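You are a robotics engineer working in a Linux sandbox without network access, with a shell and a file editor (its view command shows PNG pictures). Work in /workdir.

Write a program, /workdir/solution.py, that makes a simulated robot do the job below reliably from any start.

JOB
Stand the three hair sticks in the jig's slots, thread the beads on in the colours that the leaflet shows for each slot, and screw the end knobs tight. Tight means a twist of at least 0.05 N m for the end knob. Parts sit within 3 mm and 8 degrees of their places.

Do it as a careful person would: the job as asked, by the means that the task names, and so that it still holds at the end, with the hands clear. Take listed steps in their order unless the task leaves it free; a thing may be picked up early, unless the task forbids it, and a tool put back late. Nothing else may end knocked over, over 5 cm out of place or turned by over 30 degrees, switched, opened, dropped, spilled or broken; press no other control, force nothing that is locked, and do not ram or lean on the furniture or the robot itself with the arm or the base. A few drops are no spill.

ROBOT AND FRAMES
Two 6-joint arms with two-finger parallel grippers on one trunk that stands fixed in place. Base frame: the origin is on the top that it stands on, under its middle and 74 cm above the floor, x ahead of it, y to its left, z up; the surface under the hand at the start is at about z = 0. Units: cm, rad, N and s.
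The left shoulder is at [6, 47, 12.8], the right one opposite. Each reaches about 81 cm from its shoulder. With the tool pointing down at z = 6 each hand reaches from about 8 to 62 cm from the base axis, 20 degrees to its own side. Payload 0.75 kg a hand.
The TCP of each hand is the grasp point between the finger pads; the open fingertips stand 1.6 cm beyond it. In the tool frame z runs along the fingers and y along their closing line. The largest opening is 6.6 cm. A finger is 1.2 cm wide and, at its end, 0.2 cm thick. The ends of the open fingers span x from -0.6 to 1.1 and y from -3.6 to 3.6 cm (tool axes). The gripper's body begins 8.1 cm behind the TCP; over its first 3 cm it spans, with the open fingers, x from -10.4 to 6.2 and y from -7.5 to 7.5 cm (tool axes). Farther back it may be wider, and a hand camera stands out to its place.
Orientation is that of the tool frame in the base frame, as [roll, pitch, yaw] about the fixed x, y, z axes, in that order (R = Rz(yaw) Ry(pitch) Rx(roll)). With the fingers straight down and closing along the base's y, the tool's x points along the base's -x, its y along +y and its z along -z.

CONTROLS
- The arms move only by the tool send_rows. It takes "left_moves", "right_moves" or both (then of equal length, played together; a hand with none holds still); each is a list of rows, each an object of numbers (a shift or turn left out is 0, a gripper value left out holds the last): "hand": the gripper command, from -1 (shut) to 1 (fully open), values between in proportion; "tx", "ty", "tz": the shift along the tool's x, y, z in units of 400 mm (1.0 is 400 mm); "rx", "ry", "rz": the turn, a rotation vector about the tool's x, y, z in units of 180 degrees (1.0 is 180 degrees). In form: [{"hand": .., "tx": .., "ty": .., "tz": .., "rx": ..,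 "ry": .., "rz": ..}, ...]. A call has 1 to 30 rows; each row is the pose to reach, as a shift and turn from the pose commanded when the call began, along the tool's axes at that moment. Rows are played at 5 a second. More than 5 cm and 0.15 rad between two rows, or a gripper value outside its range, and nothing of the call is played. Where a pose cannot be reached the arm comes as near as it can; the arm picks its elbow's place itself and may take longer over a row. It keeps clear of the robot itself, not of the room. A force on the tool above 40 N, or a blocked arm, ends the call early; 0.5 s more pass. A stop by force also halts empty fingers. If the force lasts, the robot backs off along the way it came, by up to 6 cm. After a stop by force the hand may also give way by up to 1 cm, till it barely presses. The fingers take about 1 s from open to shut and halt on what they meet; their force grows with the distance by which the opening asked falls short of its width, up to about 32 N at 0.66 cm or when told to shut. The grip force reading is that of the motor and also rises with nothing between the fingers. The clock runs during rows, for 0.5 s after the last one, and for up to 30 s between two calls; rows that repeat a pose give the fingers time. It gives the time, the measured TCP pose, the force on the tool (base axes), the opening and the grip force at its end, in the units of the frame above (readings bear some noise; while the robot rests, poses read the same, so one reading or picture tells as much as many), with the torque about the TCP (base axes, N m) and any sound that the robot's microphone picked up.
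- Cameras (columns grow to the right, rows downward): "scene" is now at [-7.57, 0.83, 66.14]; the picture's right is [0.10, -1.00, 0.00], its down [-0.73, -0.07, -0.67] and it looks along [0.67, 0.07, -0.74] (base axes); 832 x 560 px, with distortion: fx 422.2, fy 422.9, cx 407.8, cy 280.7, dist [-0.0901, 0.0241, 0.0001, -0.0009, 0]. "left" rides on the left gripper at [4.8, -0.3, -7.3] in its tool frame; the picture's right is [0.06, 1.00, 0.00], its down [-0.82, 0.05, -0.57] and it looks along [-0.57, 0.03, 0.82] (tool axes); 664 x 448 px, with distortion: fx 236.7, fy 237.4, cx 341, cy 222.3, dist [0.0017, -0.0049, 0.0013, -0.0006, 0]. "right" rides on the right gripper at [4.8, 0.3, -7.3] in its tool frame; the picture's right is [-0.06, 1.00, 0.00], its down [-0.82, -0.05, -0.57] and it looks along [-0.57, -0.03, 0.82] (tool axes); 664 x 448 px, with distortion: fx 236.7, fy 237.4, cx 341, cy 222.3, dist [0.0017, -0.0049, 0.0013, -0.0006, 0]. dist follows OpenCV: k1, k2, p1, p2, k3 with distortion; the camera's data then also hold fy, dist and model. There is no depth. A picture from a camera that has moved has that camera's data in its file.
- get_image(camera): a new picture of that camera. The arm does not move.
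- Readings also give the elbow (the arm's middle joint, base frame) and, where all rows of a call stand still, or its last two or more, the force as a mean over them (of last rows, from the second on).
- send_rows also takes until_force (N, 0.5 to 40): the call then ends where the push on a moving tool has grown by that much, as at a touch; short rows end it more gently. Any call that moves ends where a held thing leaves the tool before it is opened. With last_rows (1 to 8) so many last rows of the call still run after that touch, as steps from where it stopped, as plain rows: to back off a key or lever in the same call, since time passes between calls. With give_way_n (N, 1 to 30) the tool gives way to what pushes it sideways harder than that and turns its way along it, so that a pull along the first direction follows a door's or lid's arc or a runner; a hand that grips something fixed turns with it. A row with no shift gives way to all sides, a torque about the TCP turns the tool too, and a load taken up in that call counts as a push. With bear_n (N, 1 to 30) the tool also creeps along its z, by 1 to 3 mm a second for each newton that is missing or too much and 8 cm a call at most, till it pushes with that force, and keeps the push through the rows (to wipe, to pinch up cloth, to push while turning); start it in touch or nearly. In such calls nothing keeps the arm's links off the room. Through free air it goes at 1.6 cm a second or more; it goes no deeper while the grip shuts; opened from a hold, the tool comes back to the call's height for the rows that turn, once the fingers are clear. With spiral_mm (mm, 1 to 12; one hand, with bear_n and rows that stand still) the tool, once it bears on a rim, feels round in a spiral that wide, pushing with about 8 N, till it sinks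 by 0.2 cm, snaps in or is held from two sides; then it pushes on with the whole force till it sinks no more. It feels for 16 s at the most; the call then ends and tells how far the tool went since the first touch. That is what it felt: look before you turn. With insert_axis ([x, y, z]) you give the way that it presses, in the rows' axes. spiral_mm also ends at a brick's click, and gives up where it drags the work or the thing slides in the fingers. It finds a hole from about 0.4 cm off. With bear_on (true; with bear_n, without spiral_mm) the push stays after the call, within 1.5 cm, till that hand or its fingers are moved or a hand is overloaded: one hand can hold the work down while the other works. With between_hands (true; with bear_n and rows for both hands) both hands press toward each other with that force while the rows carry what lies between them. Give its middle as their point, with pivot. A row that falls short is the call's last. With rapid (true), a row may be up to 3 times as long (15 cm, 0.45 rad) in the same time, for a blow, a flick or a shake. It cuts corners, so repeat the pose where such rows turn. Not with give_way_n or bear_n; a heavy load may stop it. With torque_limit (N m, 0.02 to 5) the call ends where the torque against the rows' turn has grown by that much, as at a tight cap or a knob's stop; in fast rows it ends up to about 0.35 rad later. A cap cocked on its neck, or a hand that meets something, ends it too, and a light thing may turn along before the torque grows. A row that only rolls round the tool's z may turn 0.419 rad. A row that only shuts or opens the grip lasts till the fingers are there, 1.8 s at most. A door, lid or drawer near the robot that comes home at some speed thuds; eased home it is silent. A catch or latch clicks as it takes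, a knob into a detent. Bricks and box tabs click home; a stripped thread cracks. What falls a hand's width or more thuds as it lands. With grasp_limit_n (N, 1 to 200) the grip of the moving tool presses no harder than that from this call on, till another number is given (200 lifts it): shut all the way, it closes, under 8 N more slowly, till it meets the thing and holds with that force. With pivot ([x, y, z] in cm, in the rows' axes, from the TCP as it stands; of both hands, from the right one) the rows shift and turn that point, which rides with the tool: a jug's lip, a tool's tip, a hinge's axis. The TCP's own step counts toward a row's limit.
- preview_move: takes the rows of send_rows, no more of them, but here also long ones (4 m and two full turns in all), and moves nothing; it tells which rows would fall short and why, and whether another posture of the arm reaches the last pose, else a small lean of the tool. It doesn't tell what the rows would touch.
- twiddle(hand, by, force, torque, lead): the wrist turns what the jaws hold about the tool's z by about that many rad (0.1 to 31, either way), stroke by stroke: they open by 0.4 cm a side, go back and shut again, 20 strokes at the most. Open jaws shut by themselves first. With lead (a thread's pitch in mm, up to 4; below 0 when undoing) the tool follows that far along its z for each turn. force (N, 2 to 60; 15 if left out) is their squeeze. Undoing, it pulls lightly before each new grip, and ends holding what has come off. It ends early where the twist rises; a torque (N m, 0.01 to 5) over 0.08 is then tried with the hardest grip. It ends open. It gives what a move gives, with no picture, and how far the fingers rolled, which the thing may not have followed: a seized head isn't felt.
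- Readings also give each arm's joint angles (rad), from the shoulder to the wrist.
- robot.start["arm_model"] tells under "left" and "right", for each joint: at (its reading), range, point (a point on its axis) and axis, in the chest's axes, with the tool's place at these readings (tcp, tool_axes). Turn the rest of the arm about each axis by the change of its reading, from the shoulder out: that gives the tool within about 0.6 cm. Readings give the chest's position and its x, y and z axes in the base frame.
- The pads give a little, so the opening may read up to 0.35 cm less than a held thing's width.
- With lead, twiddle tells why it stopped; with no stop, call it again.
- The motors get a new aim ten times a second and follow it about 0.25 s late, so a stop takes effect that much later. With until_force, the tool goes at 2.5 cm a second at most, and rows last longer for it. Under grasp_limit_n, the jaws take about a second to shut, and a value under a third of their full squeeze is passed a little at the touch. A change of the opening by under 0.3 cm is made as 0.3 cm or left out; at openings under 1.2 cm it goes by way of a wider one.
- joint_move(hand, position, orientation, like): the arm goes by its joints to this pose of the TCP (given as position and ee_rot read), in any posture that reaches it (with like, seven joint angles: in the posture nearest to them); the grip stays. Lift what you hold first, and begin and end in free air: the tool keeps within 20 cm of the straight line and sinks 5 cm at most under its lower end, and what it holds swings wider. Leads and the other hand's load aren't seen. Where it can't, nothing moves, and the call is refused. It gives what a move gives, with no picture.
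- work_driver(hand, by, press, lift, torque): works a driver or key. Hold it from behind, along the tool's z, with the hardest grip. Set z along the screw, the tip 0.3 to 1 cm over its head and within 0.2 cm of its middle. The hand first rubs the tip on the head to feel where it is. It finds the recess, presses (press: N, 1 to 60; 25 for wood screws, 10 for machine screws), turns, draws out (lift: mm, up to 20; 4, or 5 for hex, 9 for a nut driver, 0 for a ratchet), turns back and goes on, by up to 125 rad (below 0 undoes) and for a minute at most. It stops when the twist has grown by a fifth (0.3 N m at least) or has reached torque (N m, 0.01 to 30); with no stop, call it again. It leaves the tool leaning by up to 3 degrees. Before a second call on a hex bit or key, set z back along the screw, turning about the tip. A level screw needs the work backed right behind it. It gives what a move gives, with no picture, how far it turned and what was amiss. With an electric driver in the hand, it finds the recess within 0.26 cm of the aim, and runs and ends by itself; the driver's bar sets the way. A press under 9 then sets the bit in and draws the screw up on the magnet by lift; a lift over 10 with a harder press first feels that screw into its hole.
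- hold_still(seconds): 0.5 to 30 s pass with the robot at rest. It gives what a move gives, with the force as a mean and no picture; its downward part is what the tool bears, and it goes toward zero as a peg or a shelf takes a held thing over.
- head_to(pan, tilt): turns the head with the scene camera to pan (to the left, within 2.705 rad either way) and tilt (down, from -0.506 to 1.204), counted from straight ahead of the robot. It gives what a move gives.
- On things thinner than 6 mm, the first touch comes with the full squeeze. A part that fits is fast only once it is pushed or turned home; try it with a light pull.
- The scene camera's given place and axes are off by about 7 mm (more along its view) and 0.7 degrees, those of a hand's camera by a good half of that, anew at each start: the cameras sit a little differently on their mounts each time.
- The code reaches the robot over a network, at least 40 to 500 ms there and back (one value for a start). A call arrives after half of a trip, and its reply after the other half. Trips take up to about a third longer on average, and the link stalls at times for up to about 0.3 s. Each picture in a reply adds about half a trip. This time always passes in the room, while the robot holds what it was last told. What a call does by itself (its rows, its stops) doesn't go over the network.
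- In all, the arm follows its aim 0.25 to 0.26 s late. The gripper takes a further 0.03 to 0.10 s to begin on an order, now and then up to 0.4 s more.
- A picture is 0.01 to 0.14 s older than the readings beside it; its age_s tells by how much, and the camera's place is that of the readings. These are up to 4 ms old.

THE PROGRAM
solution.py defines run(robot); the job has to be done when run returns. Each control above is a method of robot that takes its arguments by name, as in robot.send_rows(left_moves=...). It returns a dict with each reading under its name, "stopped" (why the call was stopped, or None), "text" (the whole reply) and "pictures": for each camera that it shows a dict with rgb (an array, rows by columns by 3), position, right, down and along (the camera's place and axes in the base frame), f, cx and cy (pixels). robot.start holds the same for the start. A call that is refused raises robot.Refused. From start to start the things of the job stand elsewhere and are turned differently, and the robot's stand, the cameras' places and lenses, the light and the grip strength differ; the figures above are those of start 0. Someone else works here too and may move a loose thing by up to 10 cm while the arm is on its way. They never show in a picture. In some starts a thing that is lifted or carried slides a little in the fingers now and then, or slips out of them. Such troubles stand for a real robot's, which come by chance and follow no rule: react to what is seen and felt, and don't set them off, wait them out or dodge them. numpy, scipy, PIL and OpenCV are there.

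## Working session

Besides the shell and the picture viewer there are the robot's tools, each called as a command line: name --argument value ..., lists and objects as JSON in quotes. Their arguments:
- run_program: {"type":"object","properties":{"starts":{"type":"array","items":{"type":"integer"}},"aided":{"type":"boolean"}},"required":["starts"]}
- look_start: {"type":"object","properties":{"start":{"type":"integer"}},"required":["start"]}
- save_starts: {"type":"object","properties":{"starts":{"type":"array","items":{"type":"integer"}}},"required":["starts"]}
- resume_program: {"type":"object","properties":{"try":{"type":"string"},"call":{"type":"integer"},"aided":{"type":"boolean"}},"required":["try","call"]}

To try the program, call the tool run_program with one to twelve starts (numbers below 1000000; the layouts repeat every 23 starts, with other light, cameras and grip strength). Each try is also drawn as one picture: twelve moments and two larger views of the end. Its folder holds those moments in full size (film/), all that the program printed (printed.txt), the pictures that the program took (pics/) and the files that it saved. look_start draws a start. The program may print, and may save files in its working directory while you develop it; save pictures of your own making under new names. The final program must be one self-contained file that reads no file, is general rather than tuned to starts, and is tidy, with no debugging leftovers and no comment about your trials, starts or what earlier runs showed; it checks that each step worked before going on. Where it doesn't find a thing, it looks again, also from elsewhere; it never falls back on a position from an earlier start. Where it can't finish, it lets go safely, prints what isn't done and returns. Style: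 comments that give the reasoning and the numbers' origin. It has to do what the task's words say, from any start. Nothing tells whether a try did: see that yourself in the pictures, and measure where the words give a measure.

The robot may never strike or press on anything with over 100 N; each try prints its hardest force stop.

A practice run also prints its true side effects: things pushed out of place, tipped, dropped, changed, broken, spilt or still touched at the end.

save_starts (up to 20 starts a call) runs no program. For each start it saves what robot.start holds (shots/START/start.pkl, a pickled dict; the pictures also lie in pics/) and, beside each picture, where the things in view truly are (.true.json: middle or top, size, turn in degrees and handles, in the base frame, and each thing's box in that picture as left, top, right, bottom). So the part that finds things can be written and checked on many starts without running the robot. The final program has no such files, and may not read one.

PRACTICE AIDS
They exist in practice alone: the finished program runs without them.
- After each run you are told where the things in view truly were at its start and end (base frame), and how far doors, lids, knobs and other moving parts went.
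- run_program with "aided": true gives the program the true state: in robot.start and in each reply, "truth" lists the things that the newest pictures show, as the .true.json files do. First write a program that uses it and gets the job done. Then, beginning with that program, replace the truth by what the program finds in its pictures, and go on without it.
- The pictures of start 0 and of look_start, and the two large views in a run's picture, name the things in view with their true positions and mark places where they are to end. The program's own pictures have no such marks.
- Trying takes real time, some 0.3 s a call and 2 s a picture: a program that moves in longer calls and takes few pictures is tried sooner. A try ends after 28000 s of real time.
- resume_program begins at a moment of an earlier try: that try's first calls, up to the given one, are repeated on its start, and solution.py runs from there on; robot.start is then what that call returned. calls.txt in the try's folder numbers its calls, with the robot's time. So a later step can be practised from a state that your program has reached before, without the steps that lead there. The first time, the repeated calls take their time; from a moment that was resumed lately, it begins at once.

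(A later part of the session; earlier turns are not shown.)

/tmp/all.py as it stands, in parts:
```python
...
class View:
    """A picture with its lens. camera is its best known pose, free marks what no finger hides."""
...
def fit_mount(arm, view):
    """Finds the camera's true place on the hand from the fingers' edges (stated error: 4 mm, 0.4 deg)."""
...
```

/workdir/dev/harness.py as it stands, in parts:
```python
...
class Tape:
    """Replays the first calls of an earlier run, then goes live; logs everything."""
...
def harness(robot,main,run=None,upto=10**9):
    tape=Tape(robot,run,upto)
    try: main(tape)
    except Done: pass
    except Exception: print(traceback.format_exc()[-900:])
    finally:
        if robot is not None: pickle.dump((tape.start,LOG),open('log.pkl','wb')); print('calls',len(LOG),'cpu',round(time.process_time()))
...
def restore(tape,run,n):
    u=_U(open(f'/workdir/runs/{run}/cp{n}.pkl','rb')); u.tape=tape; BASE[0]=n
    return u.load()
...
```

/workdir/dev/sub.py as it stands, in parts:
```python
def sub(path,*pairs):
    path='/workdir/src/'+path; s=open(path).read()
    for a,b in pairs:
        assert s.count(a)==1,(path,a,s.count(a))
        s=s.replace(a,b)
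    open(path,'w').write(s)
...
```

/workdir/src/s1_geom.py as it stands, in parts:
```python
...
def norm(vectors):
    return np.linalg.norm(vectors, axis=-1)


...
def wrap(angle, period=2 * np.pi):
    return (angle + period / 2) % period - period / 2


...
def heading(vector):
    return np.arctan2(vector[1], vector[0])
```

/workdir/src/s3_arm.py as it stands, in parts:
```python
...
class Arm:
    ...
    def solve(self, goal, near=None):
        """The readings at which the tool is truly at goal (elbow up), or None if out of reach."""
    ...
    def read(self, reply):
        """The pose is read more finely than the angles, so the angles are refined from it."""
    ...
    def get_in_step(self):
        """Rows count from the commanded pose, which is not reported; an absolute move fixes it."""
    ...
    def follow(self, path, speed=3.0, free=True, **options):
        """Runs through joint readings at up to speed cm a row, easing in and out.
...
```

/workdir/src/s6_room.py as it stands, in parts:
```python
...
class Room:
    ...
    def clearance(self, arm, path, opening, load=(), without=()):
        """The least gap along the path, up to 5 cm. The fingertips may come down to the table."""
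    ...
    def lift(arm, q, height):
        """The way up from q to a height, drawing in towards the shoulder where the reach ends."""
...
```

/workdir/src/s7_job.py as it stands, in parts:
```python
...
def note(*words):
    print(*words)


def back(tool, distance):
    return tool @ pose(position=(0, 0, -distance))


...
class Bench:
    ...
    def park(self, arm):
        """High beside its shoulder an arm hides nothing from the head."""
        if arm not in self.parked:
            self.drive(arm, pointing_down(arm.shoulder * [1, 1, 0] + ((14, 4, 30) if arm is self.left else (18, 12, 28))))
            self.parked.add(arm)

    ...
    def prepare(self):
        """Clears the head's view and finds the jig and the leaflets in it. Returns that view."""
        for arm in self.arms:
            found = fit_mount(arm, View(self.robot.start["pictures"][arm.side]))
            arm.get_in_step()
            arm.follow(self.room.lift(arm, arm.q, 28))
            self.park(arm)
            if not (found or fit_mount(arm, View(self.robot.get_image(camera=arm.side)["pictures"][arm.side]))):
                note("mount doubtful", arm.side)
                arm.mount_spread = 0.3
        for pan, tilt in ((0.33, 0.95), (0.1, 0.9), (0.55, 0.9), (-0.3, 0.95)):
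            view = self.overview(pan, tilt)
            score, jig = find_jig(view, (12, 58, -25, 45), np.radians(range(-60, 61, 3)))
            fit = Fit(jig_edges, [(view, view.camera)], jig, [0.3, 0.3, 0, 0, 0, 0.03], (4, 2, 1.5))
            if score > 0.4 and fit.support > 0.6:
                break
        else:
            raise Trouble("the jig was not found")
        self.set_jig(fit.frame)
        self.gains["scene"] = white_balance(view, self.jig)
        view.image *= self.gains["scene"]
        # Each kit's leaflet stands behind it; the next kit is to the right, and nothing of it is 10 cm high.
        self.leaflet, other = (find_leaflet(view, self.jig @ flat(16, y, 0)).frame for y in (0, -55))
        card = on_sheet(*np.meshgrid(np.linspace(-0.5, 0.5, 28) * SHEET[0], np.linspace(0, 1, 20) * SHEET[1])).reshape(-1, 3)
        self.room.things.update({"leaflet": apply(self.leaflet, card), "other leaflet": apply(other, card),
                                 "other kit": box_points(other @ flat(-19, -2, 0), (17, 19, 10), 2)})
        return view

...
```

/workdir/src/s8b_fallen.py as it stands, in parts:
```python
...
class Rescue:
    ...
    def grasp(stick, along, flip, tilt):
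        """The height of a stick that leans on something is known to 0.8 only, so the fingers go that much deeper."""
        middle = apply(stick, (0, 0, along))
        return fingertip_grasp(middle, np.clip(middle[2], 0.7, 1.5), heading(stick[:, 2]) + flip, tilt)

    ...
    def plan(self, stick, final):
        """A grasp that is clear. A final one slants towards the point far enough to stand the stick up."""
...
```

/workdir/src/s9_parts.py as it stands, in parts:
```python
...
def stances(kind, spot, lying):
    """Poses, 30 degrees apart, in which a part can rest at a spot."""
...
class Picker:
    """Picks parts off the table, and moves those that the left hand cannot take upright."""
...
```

```bash
cd /workdir; cat src/s8_sticks.py src/s8b_fallen.py
```

```text
# ---------------------------------------------------------------- standing the sticks

SEAT = 1.2              # the height of a slot's floor


def stick_points(spot, radius=0.3, top=16.4):
    return np.vstack([post_points(*spot[:2], radius, top), post_points(*spot[:2], 0.7, 11.2)[:18]])


def stick_line(stick):
    return apply(stick, np.linspace(0, STICK_LENGTH, 21)[:, None] * UP)


def find_collar(view, stick, reach):
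    """Shifts a standing stick to the roundest brass spot near its collar. Gives a score to 0.5 too."""
    collar, cell = apply(stick, (0, 0, COLLAR)), 0.05
    box = around(collar, reach + 1.2)
    brass = brassiness(from_above(view, collar[2], box, cell)[0])
    score = blurred(brass, 0.4 / cell) - 0.7 * blurred(brass, 0.8 / cell)
    shifts = np.moveaxis(np.indices(score.shape), 0, -1) * cell + box[::2] - collar[:2]
    best = np.unravel_index((score * np.exp(-0.25 * (norm(shifts) / reach) ** 2)).argmax(), score.shape)
    return moved(stick, np.r_[shifts[best], 0]), score[best]


def find_point(views, mount, held):
    """Swings the held stick about its collar till the blade's outline lies on the edges.

    The blade is a mirror and fades into any one background, but it stays put in all the views."""
    def evidence(pixels, normals):
        return np.mean([contrast(view, pixels, 0.8 * normals) for view in views], 0)

    view, frame = views[0], inverse(mount) @ held
    points, pixels, normals = solid_edges([BLADE], spacing=1.0, held=True)(view, frame)
    points, pixels, normals = select(points[:, 2] < 5, points, pixels, normals)
    lever, end = 1 - points[:, 2:] / COLLAR, points[:, 2] < 1.3
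    along, across = (view.project(points + lever * way, frame) - pixels for way in 0.1 * held[:2, :3])
    shifts = np.array(list(itertools.product(np.arange(-0.7, 0.7, 0.02), np.arange(-0.2, 0.21, 0.02))))
    trials = pixels + 10 * (shifts[:, :1, None] * along + shifts[:, 1:, None] * across)
    # The long sides fit at any shift along the blade; the point is where they end.
    found, beyond = evidence(trials, normals), evidence(trials[:, end] + 4 * unit(along[0]), normals[end])
    score = found[:, ~end].mean(1) + (found[:, end] - beyond).mean(1)
    collar, point = apply(held, (0, 0, COLLAR)), held[:3, 3] + np.r_[shifts[score.argmax()], 0]
    note("point", shifts[score.argmax()], score.max())
    return pose(swing(held[:3, 2], collar - point) @ held[:3, :3], point)


def blade_width(view, stick):
    """The direction across the blade that the head's picture shows, and the blade's width that way.

    The blade is the one narrow stripe near its expected place that hides the mat's blue."""
    across, gap = unit(np.cross(UP, (inverse(stick) @ view.camera[:, 3])[:3])), 0.025
    along, offsets, stripes = np.linspace(1.5, 7, 25)[:, None], np.arange(-3.2, 3.2, gap), []
    for slope in np.arange(-0.15, 0.15, 0.006):
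        points = along[..., None] * UP + (offsets + slope * (along - 4.5))[..., None] * across
        blue = sample(view.image, view.project(apply(stick, points))) @ [-1, 0, 1]
        mat = 0.9 * np.percentile(blue, 80)
        hidden = np.float32(np.clip((mat - blue) / (mat + 10), 0, 1))
        stripes.append(cv2.morphologyEx(hidden, cv2.MORPH_TOPHAT, np.ones((1, int(1.25 / gap)))))
    score = ndimage.gaussian_filter1d(np.mean(stripes, 1) ** 3, 0.3 / gap, axis=1) * (np.abs(offsets) < 1.8)
    best, middle = np.unravel_index(score.argmax(), score.shape)
    return across, gap * np.median(stripes[best][:, np.abs(offsets - offsets[middle]) < 0.65].sum(1))


class Sticks:
    """Takes the sticks from their rack, by the collar, and stands them in the slots."""

    def __init__(self, bench):
        self.bench, self.arm, self.room = bench, bench.left, bench.room
        self.rack, self.mouths, self.home = None, [], None          # home: the mouth of the present stick's hole
        self.held = None                    # the pose in the tool frame of the stick being carried

    def find(self, view):
        score, self.rack = find_rack(view, (12, 58, -5, 56))
        note("rack", score, self.rack[:2, 3], heading(self.rack[:, 0]))
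        if score < 0.3:
            return False
        self.room.things.update({"rack foot": box_points(self.rack, (8.2, 3.2, 1.0)),
                                 "rack": box_points(self.rack, (7.4, 1.4, RACK_TOP))})
        self.mouths = list(apply(self.rack, [(x, 0, RACK_TOP) for x in (RACK_PITCH, 0, -RACK_PITCH)]))      # by slot
        for slot, mouth in enumerate(self.mouths):
            self.room.things["racked", slot] = stick_points(mouth)
        return True

    def sight(self, stick, reach):
        """The pose of a standing stick whose collar is within reach of where it is expected."""
        view = self.bench.look(self.arm)
        stick, brass = find_collar(view, stick, reach)
        fit = Fit(solid_edges(BRASS_WORK, COLLAR_RIM), [(view, view.camera)], stick, [0.1, 0.1, 0.08, 0.04, 0.04, 0],
                  (12, 5, 3, 1.5), brass_inside, stick @ pose(position=(0, 0, COLLAR)))
        note("stick", fit.support, fit.count, brass, apply(fit.frame, (0, 0, COLLAR)), fit.frame[:3, 2])
        if fit.support < 0.2 or brass < 0.15:
            raise Trouble("no stick is where it should be")
        return fit.frame

    def hold(self, held):
        self.held = moved(held, [0, -apply(held, (0, 0, COLLAR))[1], 0])        # the fingers centre it
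        self.bench.load = stick_line(self.held)

    def release(self):
        self.arm.grip(2.6)
        self.held, self.bench.load = None, ()

    def pick(self, slot):
        """Takes a slot's stick from its hole in the rack. Returns False if it is not there."""
        bench, arm = self.bench, self.arm
        row = heading(self.rack[:, 0])
        yaw = row - np.copysign(0.35, row)     # the fingers close across the row, the camera looks a little past it
        self.home = self.mouths[slot]
        stick = flat(*self.home[:2], 0, RACK_FLOOR)
        self.room.things["racked", slot] = stick_points(self.home)

        def above(height):
            level = pointing_down((0, 0, 0), yaw)[:3, :3]
            tool = pose(swing(UP, stick[:3, 2]) @ level, apply(stick, (0, 0, COLLAR)))
            return tool @ pose(position=(-0.2, 0, -0.75 - height))

        bench.travel(arm, above(9), 2.8)
        try:
            stick = self.sight(stick, 1.5)
            arm.go(above(8), speed=1)
            arm.go(above(3), speed=1.5)
            stick = self.sight(stick, 0.6)
        except Trouble:
            del self.room.things["racked", slot]
            return False
        self.home[:2] = apply(stick, (0, 0, RACK_TOP - RACK_FLOOR))[:2]
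        arm.go(above(1), speed=0.7)
        arm.reach(above(0), 0.2, 0.5)
        held = inverse(arm.tool()) @ stick
        arm.grip(0, grasp_limit_n=200)
        note("grip", arm.width, arm.squeeze)
        if not arm.holds(1.2):
            arm.grip(2.8)
            raise Trouble("the fingers missed the stick's collar")
        self.hold(held)
        del self.room.things["racked", slot]
        arm.go(moved(arm.tool(), 6.5 * UP), speed=1.5, free=False)
        return True

    def find_turn(self):
        """Rolls the stick before the head's camera; the blade's changing width tells how it is turned."""
        bench, arm = self.bench, self.arm
        eye = bench.face_jig()
        middle = eye + 30 * unit(apply(bench.jig, (-10, -6, 0)) - eye)          # with the bare mat behind it
        bench.travel(arm, back(pointing_down(middle, heading(middle - arm.shoulder), 0.9), 6))
        seen = []
        for roll in arm.command[5] + np.radians(np.arange(-82.5, 83, 15)):
            arm.roll(roll, 0.3)
            seen.append(blade_width(bench.look(), arm.tool() @ self.held))
        across, widths = (np.array(x) for x in zip(*seen))
        yaws = np.radians(range(180))
        misfit = [np.std(np.ptp(across @ turn(yaw * UP) @ SECTION.T, axis=1) - widths) for yaw in yaws]
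        note("turn", int(np.argmin(misfit)), min(misfit), widths)
        if min(misfit) > 0.1:               # the widths themselves scatter by 0.17 over half a turn
            raise Trouble("the blade was not made out")
        self.held = self.held @ flat(0, 0, yaws[np.argmin(misfit)])

    def fit_held(self, views):
        """Fits the brass work in the hand. The stick may have slid along the fingers since last seen."""
        fits = []
        for slide in (0, -0.7, 0.6, -1.4):
            start = moved(self.held, slide * UP)
            fits.append(Fit(solid_edges(BRASS_WORK, COLLAR_RIM, 3, True), [(view, self.arm.mount) for view in views],
                            start, [0.2, 0.1, 0.25, 0.06, 0.04, 0], (28, 10, 4, 2, 1.5), brass_inside,
                            start @ pose(position=(0, 0, COLLAR))))
            if fits[-1].support > 0.65:
                break
        fit = max(fits, key=lambda fit: fit.support)
        note("held", [fit.support for fit in fits], apply(fit.frame, (0, 0, COLLAR)), fit.frame[:3, 3])
        if fit.support < 0.45:
            raise Trouble("the stick was not made out in the hand")
        return fit.frame

    def measure(self):
        """The dark blade's point shows only against a light ground, so it is carried across the jig."""
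        bench, arm, views = self.bench, self.arm, []
        for x in np.linspace(-9, 4, 6):
            bench.travel(arm, pointing_down(apply(bench.jig, (x, 7, 19.5))))
            views.append(bench.look(arm))
        self.held = find_point(views, arm.mount, self.fit_held(views))

    def insert(self, slot):
        """Lowers the blade into a slot, which takes it from 0.15 cm off. Returns whether it is in.

        The soft arm lags its command when the point lands beside the slot."""
        bench, arm = self.bench, self.arm
        mouth = bench.jig @ flat(0, SLOTS[slot], 0, BLOCK[2])
        if (mouth @ inverse(self.held))[:3, 1] @ bench.jig[:3, 1] < 0:
            self.held = self.held @ flat(0, 0, np.pi)

        def at(height, aside=0.0):
            return mouth @ pose(position=(aside, 0, height)) @ inverse(self.held)

        bench.travel(arm, at(2.5))
        arm.go(at(1.5), speed=0.5)
        mouth = inverse(bench.drift(bench.look(arm))) @ mouth
        for aside in (0, 0.12, -0.12, 0.25, -0.25):
            arm.go(at(0.9, aside), speed=0.5)
            arm.reach(at(0.3, aside), (0.05, 0.05, 0.15), 0.4)
            for height in (-0.35, -0.7):
                arm.go(at(height, aside), speed=0.5, free=False)
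            note("  peck", aside, arm.miss(at(-0.7, aside)))
            if arm.miss(at(-0.7, aside))[2] > -0.5:
                for height in (-1.2, -2, -3, -3.7, -4.3):
                    arm.go(at(height, aside), speed=0.5, free=False)
                    if arm.miss(at(height, aside))[2] < -1.5:
                        break
                point = (inverse(mouth) @ arm.tool() @ self.fit_held([bench.look(arm)]))[:3, 3]
                note("  depth", arm.miss(at(height, aside)), point)
                if point[2] < -2 and norm(point[:2]) < 0.8:
                    return True
                break
        arm.go(moved(arm.tool(), (at(2.5)[2, 3] - arm.tool()[2, 3]) * UP), speed=1, free=False)
        return False

    def is_standing(self, slot):
        bench, stick = self.bench, self.bench.jig @ flat(0, SLOTS[slot], 0, SEAT)
        self.room.things["stood", slot] = stick_points(stick[:3, 3])
        bench.travel(self.arm, pointing_down(apply(stick, (0, 0, STICK_LENGTH + 3.5)), heading(stick[:, 0])), 2.6)
        view = bench.look(self.arm)
        tip, score = find_tip(view, stick, PLAY)
        brass = find_collar(view, leant(stick, tip), 0.3)[1]
        note("standing", score, brass)
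        if score < 0.2 or brass < 0.2:
            del self.room.things["stood", slot]
        return ("stood", slot) in self.room.things

    def stand(self, slot):
        """With the stick in the hand."""
        self.find_turn()
        self.measure()
        if not self.insert(slot):
            raise Trouble("the blade did not go into the slot")
        self.release()
        self.arm.go(moved(self.arm.tool(), 8.5 * UP), speed=2)


# ---------------------------------------------------------------- a stick that has fallen

def find_lying(view, tall_things, area):
    """Looks for a thin line of a stick's length with a brass collar and pin, as if it lay on the table.

    The blade is dark or glares, so it counts by differing from the ground on both its sides.
    Gives a score to 1, the collar's place and the direction from there to the blade's point."""
    top, seen = open_table(view, tall_things, 0.5, area)
    root, yellow = blurred(np.sqrt(top + 8), 0.5), np.float32(-tones(top)[..., 1])
    brass = np.float32(np.clip(np.minimum(cv2.morphologyEx(yellow, cv2.MORPH_TOPHAT, np.ones((11, 11))), yellow) / 0.35, 0, 1))
    collar, pin = blurred(brass * seen, 1.5), blurred(cv2.dilate(brass, np.ones((3, 3))), 1)
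    best = 0, None, None
    for yaw in np.radians(range(0, 180, 2)):
        along, across = turn(yaw * UP).T[:2] / CELL
        ridge = np.minimum(*(norm(root - shifted(root, side * across)) for side in (-0.7, 0.7)))
        ridge = blurred(ridge ** 2 / (ridge ** 2 + 1.5) * seen, 0.7)
        for way in (along, -along):
            line = [shifted(ridge, k * way) for k in (-4.5, -3, 8.4, 1.3, 3, 4.5, 6, 7.2)]
            beyond = (shifted(ridge, -7.5 * way) + shifted(ridge, 12 * way)) / 2
            colours = 1 + sum(shifted(pin, -k * way) - shifted(brass, (k + 0.5) * way) / 2 for k in (2, 4))
            score = collar * (np.mean(line, 0) + np.min(line[3:], 0)) / 2 * (1 - beyond) * colours / 3
            if score.max() > best[0]:
                i, j = np.unravel_index(score.argmax(), score.shape)
                best = score.max(), np.array([area[0] + i * CELL, area[2] + j * CELL, 0.5]), unit(way)
    return best


def triangulate(eyes, collars, ways):
    """The collar is where the two rays to it meet; the stick lies in both planes through it and an eye."""
    rays = unit(collars - eyes)
    across = np.eye(3) - rays[:, :, None] * rays[:, None]
    collar = np.linalg.solve(across.sum(0), np.einsum("nij,nj->i", across, eyes))
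    way = unit(np.cross(*np.cross(rays, ways)))
    way *= np.sign(way @ ways[0])
    if collar[2] < 1.2:                     # within the rays' error of the table: it lies flat
        collar, way = collars.mean(0) + 0.08 * UP, ways.mean(0)
    return pose(swing(UP, -way), collar) @ pose(position=(0, 0, -COLLAR))


def find_hole(view, mouth):
    """The rack's hole, a dark disc 1 cm wide, within 1 cm of where it is expected."""
    spots = mouth + level_shifts(1, 0.04)
    inner, outer = (np.log(sample(view.image, view.project(spots[:, None] + ring(radius, 0, 12)))[..., 0] + 10)
                    for radius in (0.4, 0.62))
    score = np.tanh(np.maximum(outer - inner, 0) / 0.6).mean(1)
    note("hole", score.max(), spots[score.argmax()] - mouth)
    return spots[score.argmax()] if score.max() > 0.5 else mouth        # a straight edge scores under a half


class Rescue:
    """Takes up a stick that has fallen and stands it in the rack again, whose round holes take it any way round."""

    def __init__(self, sticks):
        self.sticks, self.bench, self.arm, self.room = sticks, sticks.bench, sticks.arm, sticks.room

    def locate(self):
        """Searches for the stick, then looks at it from either side, as it may lie across something."""
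        bench, arm = self.bench, self.arm
        self.room.things.pop("fallen", None)
        tall = self.room.fixtures("plate", "block", "rack foot", "rack")
        for view in filter(None, bench.searches()):
            score, collar, way = find_lying(view, tall, WORK_AREA)
            note("lying", score, collar, way)
            sightings = []
            for side in (-4, 4, 0) if score > 0.38 else ():
                outward = heading(collar - arm.shoulder)
                view = bench.look_at(arm, collar + 2 * way + side * np.cross(UP, way), 26,
                                     outward + wrap(heading(way) + np.pi / 2 - outward, np.pi) + np.pi * (side == 0))
                score, *found = find_lying(view, tall, around(collar, 17)) if view else (0,)
                note("  near", score, *found)
                if score > 0.35 and found[1] @ way > 0.7 and norm(found[0] - collar) < 8:
                    sightings.append((view.camera[:3, 3], *found))
                if len(sightings) == 2:
                    stick = triangulate(*map(np.array, zip(*sightings)))
                    self.room.things["fallen"] = stick_line(stick)
                    return stick
        raise Lost("the fallen stick was not found")

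    @staticmethod
    def grasp(stick, along, flip, tilt):
        """The height of a stick that leans on something is known to 0.8 only, so the fingers go that much deeper."""
        middle = apply(stick, (0, 0, along))
        return fingertip_grasp(middle, np.clip(middle[2], 0.7, 1.5), heading(stick[:, 2]) + flip, tilt)

    def gap(self, tools, without=()):
        path = [self.arm.solve(tool) for tool in tools]
        return -1 if any(q is None for q in path) else self.room.clearance(self.arm, path, 2.6, (), without)

    def turn_over(self, held):
        """The hole's frame, turned to where the slanting hand has the most room; None if there is none.

        Only with the collar between the fingers and the pin on its side does the camera show the hole."""
        def room_at(frame):
            high, low = (moved(frame, height * UP) @ inverse(held) for height in (6, -3))
            return self.gap([high, low, back(low, 5)])

        if held[0, 2] < -0.2 or norm(apply(held, (0, 0, COLLAR))[:2]) > 1.2:
            return None
        frame = max((pose(turn(yaw * UP), self.sticks.home) for yaw in np.radians(range(0, 360, 15))), key=room_at)
        return frame if room_at(frame) > 1 else None

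    def plan(self, stick, final):
        """A grasp that is clear. A final one slants towards the point far enough to stand the stick up."""
        if final:
            ways = [(COLLAR, np.pi, tilt) for tilt in (0.58, 0.45, 0.3)]
        else:
            ways = itertools.product((COLLAR, 11.8, 13.5, 7.5, 6), (0, np.pi), TILTS)
        for way in ways:
            tool = self.grasp(stick, *way)
            if self.gap([back(tool, distance) for distance in (0, 3, 6)], ["fallen"]) > 0.25:
                if not final or self.turn_over(inverse(tool) @ stick) is not None:
                    return way
        return None

    def take(self, stick):
        bench, arm, sticks = self.bench, self.arm, self.sticks
        way = self.plan(stick, True) or self.plan(stick, False)
        if way is None:
            raise Trouble("the fallen stick is out of reach")
        bench.travel(arm, back(self.grasp(stick, *way), 6), 2.6)
        arm.go(back(self.grasp(stick, *way), 3), speed=1.2)
        stick = sticks.sight(stick, 0.8)
        tool = self.grasp(stick, *way)
        arm.reach(back(tool, 1.1), 0.2)
        arm.reach(tool, (0.2, 0.2, 0.13), 0.4)
        held = inverse(arm.tool()) @ stick
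        arm.grip(0, grasp_limit_n=200)
        note("fallen grip", way, arm.width, arm.squeeze)
        if not arm.holds():
            arm.grip(2.6)
            arm.go(back(tool, 6), speed=1.5)
            raise Trouble("the fingers missed the fallen stick")
        del self.room.things["fallen"]
        sticks.hold(held)
        arm.follow(self.room.lift(arm, arm.q, 22), speed=2, free=False)

    def lay_down(self):
        """Lays the stick on free ground, turned so that a final grasp fits."""
        bench, arm, held = self.bench, self.arm, self.sticks.held
        tilt = np.clip(wrap(np.arctan2(-held[2, 2], held[0, 2]), np.pi), min(TILTS), max(TILTS))
        for spot, yaw in itertools.product(bench.free_spots(arm, 2.5), np.radians(range(0, 360, 30))):
            tool = pointing_down(np.r_[spot, 0], yaw, tilt)
            lowest = min(apply(tool @ held, np.vstack([BLADE, *BRASS_WORK]))[:, 2].min(),
                         apply(tool, finger_corners(0, 1)[:2])[:, 2].min())
            tool = moved(tool, (0.1 - lowest) * UP)
            if (self.room.floor_gap(stick_line(tool @ held)) > 1.8 and self.gap([tool, back(tool, 5)]) > 0.5
                    and self.plan(tool @ held, True)):
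                bench.travel(arm, moved(tool, 5 * UP))
                arm.go(moved(tool, 1.2 * UP), speed=1.2)
                arm.reach(tool, 0.2, 0.4)
                self.sticks.release()
                self.room.things["fallen"] = stick_line(tool @ held)
                arm.go(back(tool, 5), speed=1.5)
                return
        raise Trouble("there is no room to lay the stick down")

    def put_back(self, frame):
        """Turns the hand till the stick hangs upright, and lowers the point into the hole that the camera shows.

        The hole takes the point from 0.4 cm off. A miss turns the stick in the fingers, so it is sighted anew."""
        bench, arm, sticks = self.bench, self.arm, self.sticks

        def at(height):
            return moved(frame, height * UP) @ inverse(sticks.held)

        for aside in np.vstack([np.zeros(3), ring(0.4, 0, 6)]):
            bench.travel(arm, at(6))
            view = bench.look(arm)
            sticks.hold(sticks.fit_held([view]))
            frame[:3, 3] = find_hole(view, sticks.home) + aside
            arm.go(at(1.8), speed=1)
            arm.reach(at(0.7), 0.15)
            for height in (-0.5, -1, -1.6, -2.3, -3):
                arm.go(at(height), speed=0.5, free=False)
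                note("  hole", aside[:2], height, arm.tool()[:3, 3] - at(height)[:3, 3])
                if arm.tool()[2, 3] - at(height)[2, 3] > 0.3 - 0.07 * height:
                    break
            else:
                point = (inverse(frame) @ arm.tool() @ sticks.fit_held([bench.look(arm)]))[:3, 3]
                note("  point", point)
                if norm(point[:2]) < 0.7 and point[2] < -2:
                    sticks.release()
                    arm.go(back(arm.tool(), 5), speed=1.5)
                    return
            arm.go(moved(arm.tool(), (at(3)[2, 3] - arm.tool()[2, 3]) * UP), speed=1, free=False)
        raise Trouble("the stick did not go into the rack")

    def to_rack(self):
        """From the table or from the hand. An awkward grasp only serves to lay the stick down better."""
        for _ in range(3):
            if self.sticks.held is None:
                self.take(self.locate())
            frame = self.turn_over(self.sticks.held)
            try:
                if frame is not None and self.arm.holds(1.2):
                    return self.put_back(frame)
            except Trouble:
                if not self.arm.holds():
                    raise
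            self.lay_down()
        raise Trouble("the fallen stick could not be taken well")
```

```bash
cd /workdir; cat dev/harness.py dev/sub.py dev/lib.py dev/y1.py dev/y4.py dev/g4.py dev/d1.py; ls
```

```text
exec(open('/workdir/dev/lib.py').read())
import os,time,traceback,copy
LOG=[]; T0=time.time(); QUIET=False
def fmt(w):
    if isinstance(w,(float,np.floating)): return '%.2f'%w
    if isinstance(w,(list,tuple)): return '['+' '.join(fmt(x) for x in w)+']'
    return str(w)
def note(*words):
    line='%d| '%len(LOG)+' '.join(fmt(w) for w in words)
    if QUIET is not None:
        with open(NOTES,'a') as f: f.write(line+'\n')
    else: print(line)
NOTES='notes.txt'
def strip(r):
    r=dict(r)
    if 'pictures' in r: r['pictures']={k:{a:b for a,b in p.items() if a!='rgb'} for k,p in r['pictures'].items()}
    return r
def load_log(run):
    start,log=pickle.load(open(f'/workdir/runs/{run}/log.pkl','rb')); return start,log
class Done(BaseException): pass
class Tape:
    """Replays the first calls of an earlier run, then goes live; logs everything."""
    def __init__(s,robot,run=None,upto=10**9):
        s.robot=robot; s.old=[]; s.truth=[]
        if run: s.start,s.old=load_log(run); s.old=s.old[:upto]
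        else: s.start=robot.start
        s.Refused=getattr(robot,'Refused',KeyError)
    def __getattr__(s,name):
        def call(**kw):
            if len(LOG)<len(s.old):
                n,k,r,jpg=s.old[len(LOG)]
                if n!=name: print('REPLAY MISMATCH',len(LOG),n,name); raise Done()
                LOG.append((n,k,r,jpg)); r=copy.deepcopy(r)
                for c,f in jpg.items(): r['pictures'][c]['rgb']=cv2.imdecode(f,1)
            else:
                if s.robot is None: raise Done()
                r=getattr(s.robot,name)(**kw)
                LOG.append((name,kw,strip(r),{c:cv2.imencode('.png',np.asarray(p['rgb']),[cv2.IMWRITE_PNG_COMPRESSION,1])[1] for c,p in r.get('pictures',{}).items()}))
                if r.get('stopped'): note('STOPPED',name,r['stopped'])
            if r.get('truth'): s.truth=r['truth']
            return r
        return call
def near_truth(tape,p,word=''):
    c=[t for t in tape.truth if word in t['name']]
    if not c: return None
    t=min(c,key=lambda t:norm(np.subtract(t['centre'],p))); return t['name'],t['centre'],t['yaw'],t['tilt'],t['foot_top_z']
def harness(robot,main,run=None,upto=10**9):
    tape=Tape(robot,run,upto)
    try: main(tape)
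    except Done: pass
    except Exception: print(traceback.format_exc()[-900:])
    finally:
        if robot is not None: pickle.dump((tape.start,LOG),open('log.pkl','wb')); print('calls',len(LOG),'cpu',round(time.process_time()))
import io
class _P(pickle.Pickler):
    def persistent_id(s,o):
        if isinstance(o,Tape): return 'TAPE'
        if isinstance(o,type) and globals().get(o.__name__) is o: return o.__name__
class _U(pickle.Unpickler):
    def persistent_load(s,n): return s.tape if n=='TAPE' else globals()[n]
BASE=[0]
def checkpoint(obj,folder='.'):
    n=BASE[0]+len(LOG)
    with open(f'{folder}/cp{n}.pkl','wb') as f: _P(f).dump(obj)
    return n
def restore(tape,run,n):
    u=_U(open(f'/workdir/runs/{run}/cp{n}.pkl','rb')); u.tape=tape; BASE[0]=n
    return u.load()
def views_of(run):
    """(index, camera, picture dict with rgb) of a logged run"""
    for i,(n,k,r,jpg) in enumerate(load_log(run)[1]):
        for c,f in jpg.items(): yield i,c,dict(r['pictures'][c],rgb=cv2.imdecode(f,1))
def sub(path,*pairs):
    path='/workdir/src/'+path; s=open(path).read()
    for a,b in pairs:
        assert s.count(a)==1,(path,a,s.count(a))
        s=s.replace(a,b)
    open(path,'w').write(s)
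def between(path,start,end,new):
    path='/workdir/src/'+path; s=open(path).read()
    assert s.count(start)==1,(start,s.count(start))
    i=s.index(start); j=s.index(end,i+len(start)) if end else len(s)
    open(path,'w').write(s[:i]+new+s[j:])
import sys,glob,pickle,json
for f in sorted(glob.glob('/workdir/src/s*.py')): exec(compile(open(f).read(),f,'exec'))
np.set_printoptions(precision=2, suppress=True, linewidth=170)
def draw(v,layers,s=3,box=None,gamma=1.,text=None):
    H,W=v.image.shape[:2]
    x0,y0,x1,y1=map(int,box if box is not None else (0,0,W,H))
    src=np.pad((255*np.clip(v.image/255,0,1)**gamma).astype(np.uint8),((200,200),(200,200),(0,0)))
    im=cv2.resize(src[y0+200:y1+200,x0+200:x1+200,::-1].copy(),None,fx=s,fy=s,interpolation=cv2.INTER_CUBIC)
    for U,c in zip(layers,[(0,255,0),(0,0,255),(255,0,255),(255,255,0)]):
        for u in np.reshape(U,(-1,2)):
            if np.all(np.abs(u)<5000): cv2.circle(im,(int((u[0]-x0+.5)*s),int((u[1]-y0+.5)*s)),1,c,-1)
    if text: cv2.putText(im,text,(2,12),0,.45,(0,255,255),1)
    return im
def sheet(ims,cols,path='/workdir/v/a.png'):
    h=max(i.shape[0] for i in ims); w=max(i.shape[1] for i in ims)
    ims=[np.pad(i,((0,h-i.shape[0]),(0,w-i.shape[1]),(0,0))) for i in ims]
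    while len(ims)%cols: ims.append(np.zeros_like(ims[0]))
    cv2.imwrite(path,np.vstack([np.hstack(ims[k:k+cols]) for k in range(0,len(ims),cols)]))
class Start:
    def __init__(s,start): s.start=start
def revive(d):
    v=View.__new__(View); v.__dict__.update(d); return v
def true_jig(J): return flat(33 if J[0,3]<35.5 else 38,17 if J[1,3]<19.5 else 22,0)
def fit_geometry(make,g,S,free,spreads,reaches=(3,2,1.5,1.5),gs=.1):
    """S: list of [view, frame_in_cam]; make(g)->(pieces,rims)"""
    g=np.array(g,float); g0=g.copy()
    def dist(cloud,v,F,px):
        p=v.project(cloud,F); h=p[cv2.convexHull(np.float32(p),returnPoints=False).ravel()]
        o=unit((np.roll(h,-1,0)-h)[:,::-1]*[1,-1]); return (px@o.T-(h*o).sum(1)).max(1)
    def clouds(g): p,r=make(g); return p+[x[0] for x in r]
    for reach in reaches:
        M=[]
        for v,F in S:
            P,uv,n=solid_edges(*make(g),held=True)(v,F); o,c,s=v.profiles(uv,n,reach); off,s=nearest_edges(o,s,reach)
            lab=np.argmin([np.abs(dist(c,v,F,uv)) for c in clouds(g)],0); M.append((uv+off[:,None]*n,lab,s/np.hypot(s,15)))
        def res(z):
            g1=g.copy(); g1[free]=z[:len(free)]; C=clouds(g1); o=[(g1-g0)/gs]
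            for i,((v,F),(px,lab,w)) in enumerate(zip(S,M)):
                x=z[len(free)+6*i:][:6]; o.append(x/(np.array(spreads[i])+1e-4)*.3); d=np.zeros(len(px))
                for k,c in enumerate(C):
                    if (lab==k).any(): d[lab==k]=dist(c,v,F@nudge(x),px[lab==k])
                o.append(d*w)
            return np.concatenate(o)
        s=least_squares(res,np.r_[g[free],np.zeros(6*len(S))],loss='cauchy',f_scale=reach/4,x_scale='jac',max_nfev=15,diff_step=None)
        g[free]=s.x[:len(free)]
        for i in range(len(S)): S[i][1]=S[i][1]@nudge(s.x[len(free)+6*i:][:6])
        print(g.round(3).tolist(),np.median(np.abs(s.fun)).round(2))
    return g
def pic(run,n,cam):
    p=json.load(open(f'/workdir/runs/{run}/pics/{n:03d}_{cam}.json')); p['rgb']=cv2.imread(f'/workdir/runs/{run}/pics/{n:03d}_{cam}.png')[...,::-1].copy(); return View(p)
exec(open('/workdir/dev/harness.py').read())
_run=run
def run(robot):
    open('code.py','w').write(''.join(open(f).read() for f in sorted(glob.glob('/workdir/src/s*.py'))))
    harness(robot,_run)
# practice only: lets go of each bead and knob once, somewhere on its way to the pin, to exercise the recovery
exec(open('/workdir/dev/harness.py').read())
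_run=run; SEEN=set(); _aim=Pins.aim
def aim(s,slot,layer):
    if (slot,layer) not in SEEN:
        SEEN.add((slot,layer)); b,a=s.bench,s.arm; g=np.random.default_rng(int(abs(b.jig[0,3])*1e5)+slot+3*layer); stick=s.seated(slot)
        p1=moved(s.over_pin(stick,4),b.jig[:3,:3]@(-8.5,np.copysign(2.9,-SLOTS[slot]),0))
        if g.random()<.3: b.travel(a,p1); p1=s.over_pin(stick,4.5)
        path=b.room.route(a,a.solve(p1),a.width,b.load); L=np.cumsum([0]+[norm(a.tool(p)[:3,3]-a.tool(q)[:3,3]) for p,q in zip(path,path[1:])])
        k=max(2,int(np.searchsorted(L,g.uniform(.05,1)*L[-1])))
        if k>5: a.follow(path[:k-3]); a.follow(path[k-3:k+1],opening=a.width+.7,free=False)
        else: a.follow(path[:k]); a.grip(a.width+.7)
        a.send([a.command]*10); note('DROP',s.picker.held.kind,a.tool()[:3,3])
        raise Trouble("practice drop")
    return _aim(s,slot,layer)
Pins.aim=aim
def run(robot):
    open('code.py','w').write(''.join(open(f).read() for f in sorted(glob.glob('/workdir/src/s*.py'))))
    harness(robot,_run)
exec(open('/workdir/dev/harness.py').read())
ims=[]; box=eval(sys.argv[3]) if len(sys.argv)>3 else (290,110,390,240); s=float(sys.argv[4]) if len(sys.argv)>4 else 3
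for run in sys.argv[1].split(','):
  for i,c,p in views_of(run):
    if i+1 in eval(sys.argv[2]): ims.append(draw(View(p),[],s,box,text=str(i+1)))
sheet(ims,int(sys.argv[5]) if len(sys.argv)>5 else 5)
exec(open('/workdir/dev/harness.py').read())
import re
for run in sys.argv[1:]:
    L=load_log(run)[1]; print('#',run)
    N=open(f'runs/{run}/notes.txt').read().split('\n')
    for k,line in enumerate(N):
        m=re.match(r'(\d+)\| DROP (\w+) (.*)',line)
        if not m: continue
        i=int(m[1]); kind=m[2]
        def of(i): 
            for j in range(i,len(L)):
                if L[j][2].get('truth'): return [(tuple(t['centre']),t['tilt']) for t in L[j][2]['truth'] if kind in t['name']]
        a=of(i-8); b=of(i+6)
        nxt=next((l for l in N[k:] if '| ==' in l),'END|')
        print(i,kind,m[3],'->',[x for x in b if all(norm(np.subtract(x[0],y[0]))>.3 for y in a)],'done',nxt.split('|')[0])
dev
hist
mont.py
pics
runs
shots
solution.py
src
src_old1
start0
v
zoom.py
```

```bash
cd /workdir; cat > dev/build.py <<'EOF'
import ast,glob,re
src=''.join(open(f).read() for f in sorted(glob.glob('/workdir/src/s*.py')))
lines=src.split('\n'); drop=set()
tree=ast.parse(src)
for node in ast.walk(tree):
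    if isinstance(node,ast.Expr) and isinstance(node.value,ast.Call) and getattr(node.value.func,'id','')=='note':
        drop|=set(range(node.lineno-1,node.end_lineno))
    if isinstance(node,ast.FunctionDef) and node.name=='note':
        drop|=set(range(node.lineno-1,node.end_lineno+2))
out='\n'.join(l for i,l in enumerate(lines) if i not in drop)
compile(out,'solution.py','exec')
assert 'note(' not in out and 'checkpoint' not in out
open('/workdir/solution.py','w').write(out)
# unused names
tree=ast.parse(out); words=re.findall(r'\w+',out)
for node in ast.walk(tree):
    if isinstance(node,(ast.FunctionDef,ast.ClassDef)) and words.count(node.name)<2 and node.name not in('run','__init__'): print('unused def',node.name)
    if isinstance(node,ast.FunctionDef):
        st={n.id for n in ast.walk(node) if isinstance(n,ast.Name) and isinstance(n.ctx,ast.Store)}|{a.arg for a in node.args.args}
        ld={n.id for n in ast.walk(node) if isinstance(n,ast.Name) and isinstance(n.ctx,ast.Load)}
        if st-ld-{'_','self'}: print('unused in',node.name,st-ld-{'_','self'})
at={n.attr for n in ast.walk(tree) if isinstance(n,ast.Attribute) and isinstance(n.ctx,ast.Store)}
ld={n.attr for n in ast.walk(tree) if isinstance(n,ast.Attribute) and isinstance(n.ctx,ast.Load)}
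print('unused attrs',at-ld)
print('unused consts',[w for w in set(words) if w.isupper() and len(w)>3 and words.count(w)<2])
print(len(out.split('\n')),'lines; long:',[i+1 for i,l in enumerate(out.split('\n')) if len(l)>125])
EOF
python - <<'EOF'
exec(open('/workdir/dev/sub.py').read())
sub('s7_job.py',("""            found = fit_mount(arm, View(self.robot.start["pictures"][arm.side]))
            arm.get_in_step()
            arm.follow(self.room.lift(arm, arm.q, 28))
            self.park(arm)
            if not (found or fit_mount(arm, View(self.robot.get_image(camera=arm.side)["pictures"][arm.side]))):
                note("mount doubtful", arm.side)
                arm.mount_spread = 0.3
""","""            found = fit_mount(arm, View(self.robot.start["pictures"][arm.side]))
            arm.get_in_step()
            arm.follow(self.room.lift(arm, arm.q, 28))
            self.park(arm)
            if not found:                   # from here the fingers have another background
                fit_mount(arm, View(self.robot.get_image(camera=arm.side)["pictures"][arm.side]))
"""))
EOF
python dev/build.py; grep -l "mount doubtful" runs/*/notes.txt
```

```text
unused def on_level
unused in survey {'attempt'}
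unused in straighten {'attempt'}
unused attrs {'pixels'}
unused consts ['MORPH_CLOSE', 'MORPH_BLACKHAT', 'INTER_LINEAR', 'BORDER_REPLICATE']
2219 lines; long: [669, 966, 1158, 1171, 1443]
```

```bash
cd /workdir; python dev/d1.py 029_start4 029_start6 029_start1 029_start11; grep -n "fetch green" runs/029_start4/notes.txt | tail -12; ls runs/029_start4/cp*.pkl | tail -30 | tr '\n' ' '
```

```text
# 029_start4
371 green [42.64 13.35 19.69] -> [((45.0, 12.3, 0.7), 90)] done 400
412 blue [25.72 32.72  6.56] -> [] done 442
454 pink [27.86 16.21 22.06] -> [((27.8, 17.9, 0.8), 90)] done 483
495 white [35.1  18.3  21.85] -> [((39.1, 28.4, 0.6), 180)] done 522
537 yellow [25.01 -4.98  5.55] -> [((22.4, -2.9, 0.6), 180)] done 569
# 029_start6
236 green [44.85 19.2  14.77] -> [((41.4, 18.1, 0.7), 90)] done 265
278 blue [28.11 15.6  22.62] -> [((27.7, 13.9, 0.8), 90)] done 308
320 pink [24.73 25.36 11.19] -> [((24.5, 28.7, 0.6), 180)] done 352
365 white [32.29 22.77 23.09] -> [] done 393
407 yellow [25.07 13.91 21.69] -> [((20.2, 15.6, 0.6), 0)] done 435
470 green [41.57 25.11 19.78] -> [] done 503
515 pink [26.02  8.76 14.62] -> [((24.9, 10.3, 0.6), 180)] done 543
# 029_start1
258 green [26.62  1.14  9.86] -> [((20.9, -0.6, 0.6), 0)] done 287
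300 blue [24.74 16.    9.13] -> [] done 330
344 pink [33.55 10.83 22.86] -> [((-100.6, 14.2, -73.4), 180)] done 373
385 white [30.88 24.7  21.31] -> [] done 388
416 yellow [28.27  2.3   7.72] -> [((29.5, 0.8, 0.6), 180)] done 448
460 green [25.58 13.64 22.77] -> [((18.1, 7.0, 0.6), 180)] done 490
503 pink [33.89 22.29 22.9 ] -> [((29.4, 21.1, 1.8), 0)] done END
# 029_start11
300 green [33.32 22.02 21.24] -> [((21.0, 25.8, 0.7), 90), ((17.3, 22.4, 0.6), 0)] done 376
388 blue [46.96 13.09 10.05] -> [((52.8, 19.7, 0.8), 90)] done 418
430 pink [37.79 17.03 22.01] -> [((51.5, 15.8, 0.6), 0)] done 458
470 white [45.57 30.95  6.28] -> [] done 501
530 yellow [27.21  4.8  12.96] -> [((22.3, 6.2, 0.6), 0), ((43.1, 48.4, 0.6), 0)] done 585
681 green [29.42 13.31 20.16] -> [((37.8, 22.7, 12.0), 179), ((12.8, 30.1, 0.7), 90)] done 755
767 pink [30.68 14.24 17.89] -> [((29.3, 9.8, 0.6), 0)] done 797
839 blue [38.25 23.45 21.28] -> [] done END
72:359| fetch green green 0.93 [42.4 13.4] left [-1.57 0]
80:374| fetch green green 0.84 [18.6 -0.2] left [-1.57 0]
190:569| fetch green green 0.74 [45.  12.8] left [-2.62 -0.15]
193:571| fetch green green 1.00 [44.95 12.84] left [-2.62 -0.15]
203:588| fetch green green 1.00 [44.96 12.82] left [-2.62 -0.15]
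216:613| fetch green green 1.00 [45.01 12.81] left [-2.62 -0.15]
runs/029_start4/cp0.pkl runs/029_start4/cp162.pkl runs/029_start4/cp26.pkl runs/029_start4/cp359.pkl runs/029_start4/cp400.pkl runs/029_start4/cp442.pkl runs/029_start4/cp483.pkl runs/029_start4/cp522.pkl runs/029_start4/cp569.pkl runs/029_start4/cp94.pkl 
```

```bash
cd /workdir; sed -n 188,222p runs/029_start4/notes.txt | cut -c1-170; cat > dev/z1.py <<'EOF'
exec(open('/workdir/dev/harness.py').read())
QUIET=None
job=restore(Tape(None,'029_start4'),'029_start4',569)
b=job.bench; print(b.jig[:2,3],heading(b.jig[:,0]),b.leaflet[:3,3])
for p in job.stock.parts: print(p.kind,p.place,p.score)
part=min(job.stock.parts,key=lambda p:norm(p.place[:2]-(45,12.8)))
for f in stances('green',(45,12.8),True):
    part.frame=f; print(np.degrees(heading(f[:,2])).round(),job.picker.plan(b.left,part))
    first=heading(f[:,2])
    for yaw in first,first+np.pi:
        g=[]
        for t in TILTS:
            path=[b.left.solve(back(Picker.grasp(part,wrap(yaw),t),d)) for d in (0,3,6)]
            g.append(-1 if any(q is None for q in path) else b.room.clearance(b.left,path,2.6,without=[part]))
        print('   ',np.round(g,2))
EOF
python dev/z1.py
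```

```text
569| topmost yellow 0.60 [0.16 0.04 0.  ]
569| == thread bead 2 in slot 3 784.80 569
569| fetch green green 0.74 [45.  12.8] left [-2.62 -0.15]
571|   is it green False 0.26 22 0.82 [ 0.17  0.01 -0.  ] [ 0. -0.  1.]
571|   is it green True 0.66 41 0.98 [0.15 0.04 0.11] [-0.74  0.67  0.  ]
571| fetch green green 1.00 [44.95 12.84] left [-2.62 -0.15]
573|   is it green False 0.48 40 0.48 [ 0.1  -0.1   0.01] [-0. -0.  1.]
573|   is it green True 0.70 43 0.94 [ 0.02 -0.02  0.09] [-0.81  0.58 -0.  ]
576| search green [[green 1.00 [44.96 12.82]]]
578| search green [[green 1.00 [44.96 12.82]]]
580| search green [[green 1.00 [44.96 12.82]]]
582| search green [[green 1.00 [44.96 12.82]]]
584| search green [[green 1.00 [44.96 12.82]]]
586| search green [[green 1.00 [44.96 12.82]]]
588| search green [[green 1.00 [44.96 12.82]]]
588| fetch green green 1.00 [44.96 12.82] left [-2.62 -0.15]
591|   is it green False 0.40 33 0.74 [-0.06  0.06 -0.  ] [-0. -0.  1.]
591|   is it green True 0.80 48 0.96 [ 0.05 -0.01  0.09] [-0.83  0.56 -0.  ]
594| search green [[green 1.00 [45.01 12.81]]]
596| search green [[green 1.00 [45.01 12.81]]]
598| search green [[green 1.00 [45.01 12.81]]]
600| search green [[green 1.00 [45.01 12.81]]]
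603| search green [[green 1.00 [45.01 12.81]]]
605| search green [[green 1.00 [45.01 12.81]]]
607| search green [[green 1.00 [45.01 12.81]]]
609| search green [[green 1.00 [45.01 12.81]]]
611| search green [[green 1.00 [45.01 12.81]]]
613| search green [[green 1.00 [45.01 12.81]]]
613| fetch green green 1.00 [45.01 12.81] left [-2.62 -0.15]
615|   is it green False 0.42 35 0.75 [ 0.03  0.11 -0.  ] [-0.  0.  1.]
615|   is it green True 0.79 48 0.98 [0.15 0.01 0.1 ] [-0.73  0.68 -0.  ]
617| search green [[green 1.00 [44.97 12.82]]]
619| search green [[green 1.00 [44.97 12.82]]]
621| search green [[green 1.00 [44.97 12.82]]]
623| search green [[green 1.00 [44.97 12.82]]]
[32.99 17.6 ] -0.010384482352895515 [46.61 15.91  0.81]
pink [28.6 -1.6  0.6] 0.8966667
white [24.8  9.   0.6] 0.8457453
knob [43.2  4.   0.6] 0.8019274
knob [26.4 47.6  0.6] 0.7694804
knob [43.  -3.   0.6] 0.9042175
knob [27.94  2.63  0.59] 1.0
yellow [ 21.4 -13.8   0.6] 0.0
green [45.  12.8  0.6] 0.7388913
0.0 None
    [ 0.    0.    0.    0.02 -1.   -1.83 -1.   -4.   -1.  ]
    [ 0.    0.    0.   -1.    0.   -1.   -2.34 -1.   -4.38]
30.0 (np.float64(-2.617993877991495), -0.3)
    [ 0.    0.    0.    0.13  0.   -0.95 -2.16 -2.26 -1.  ]
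    [ 0.    0.    0.32  0.    0.27 -1.66 -1.28 -1.   -2.42]
60.0 None
    [ 0.    0.    0.    0.    0.   -0.14  0.   -1.41 -1.05]
    [ 0.    0.    0.    0.    0.    0.   -0.42 -0.65 -1.68]
90.0 None
    [ 0.  0.  0. -1.  0. -1.  0. -1.  0.]
    [ 0.  0.  0.  0. -1.  0. -1.  0. -1.]
120.0 None
    [ 0.    0.    0.   -1.    0.   -1.    0.   -1.   -1.03]
    [ 0.   0.   0.   0.  -1.   0.  -1.  -0.7 -1. ]
150.0 None
    [ 0.04 -1.    0.   -1.    0.   -1.   -1.72 -1.   -1.  ]
    [ 0.    0.    0.    0.14 -1.   -1.2  -1.   -1.   -1.  ]
```

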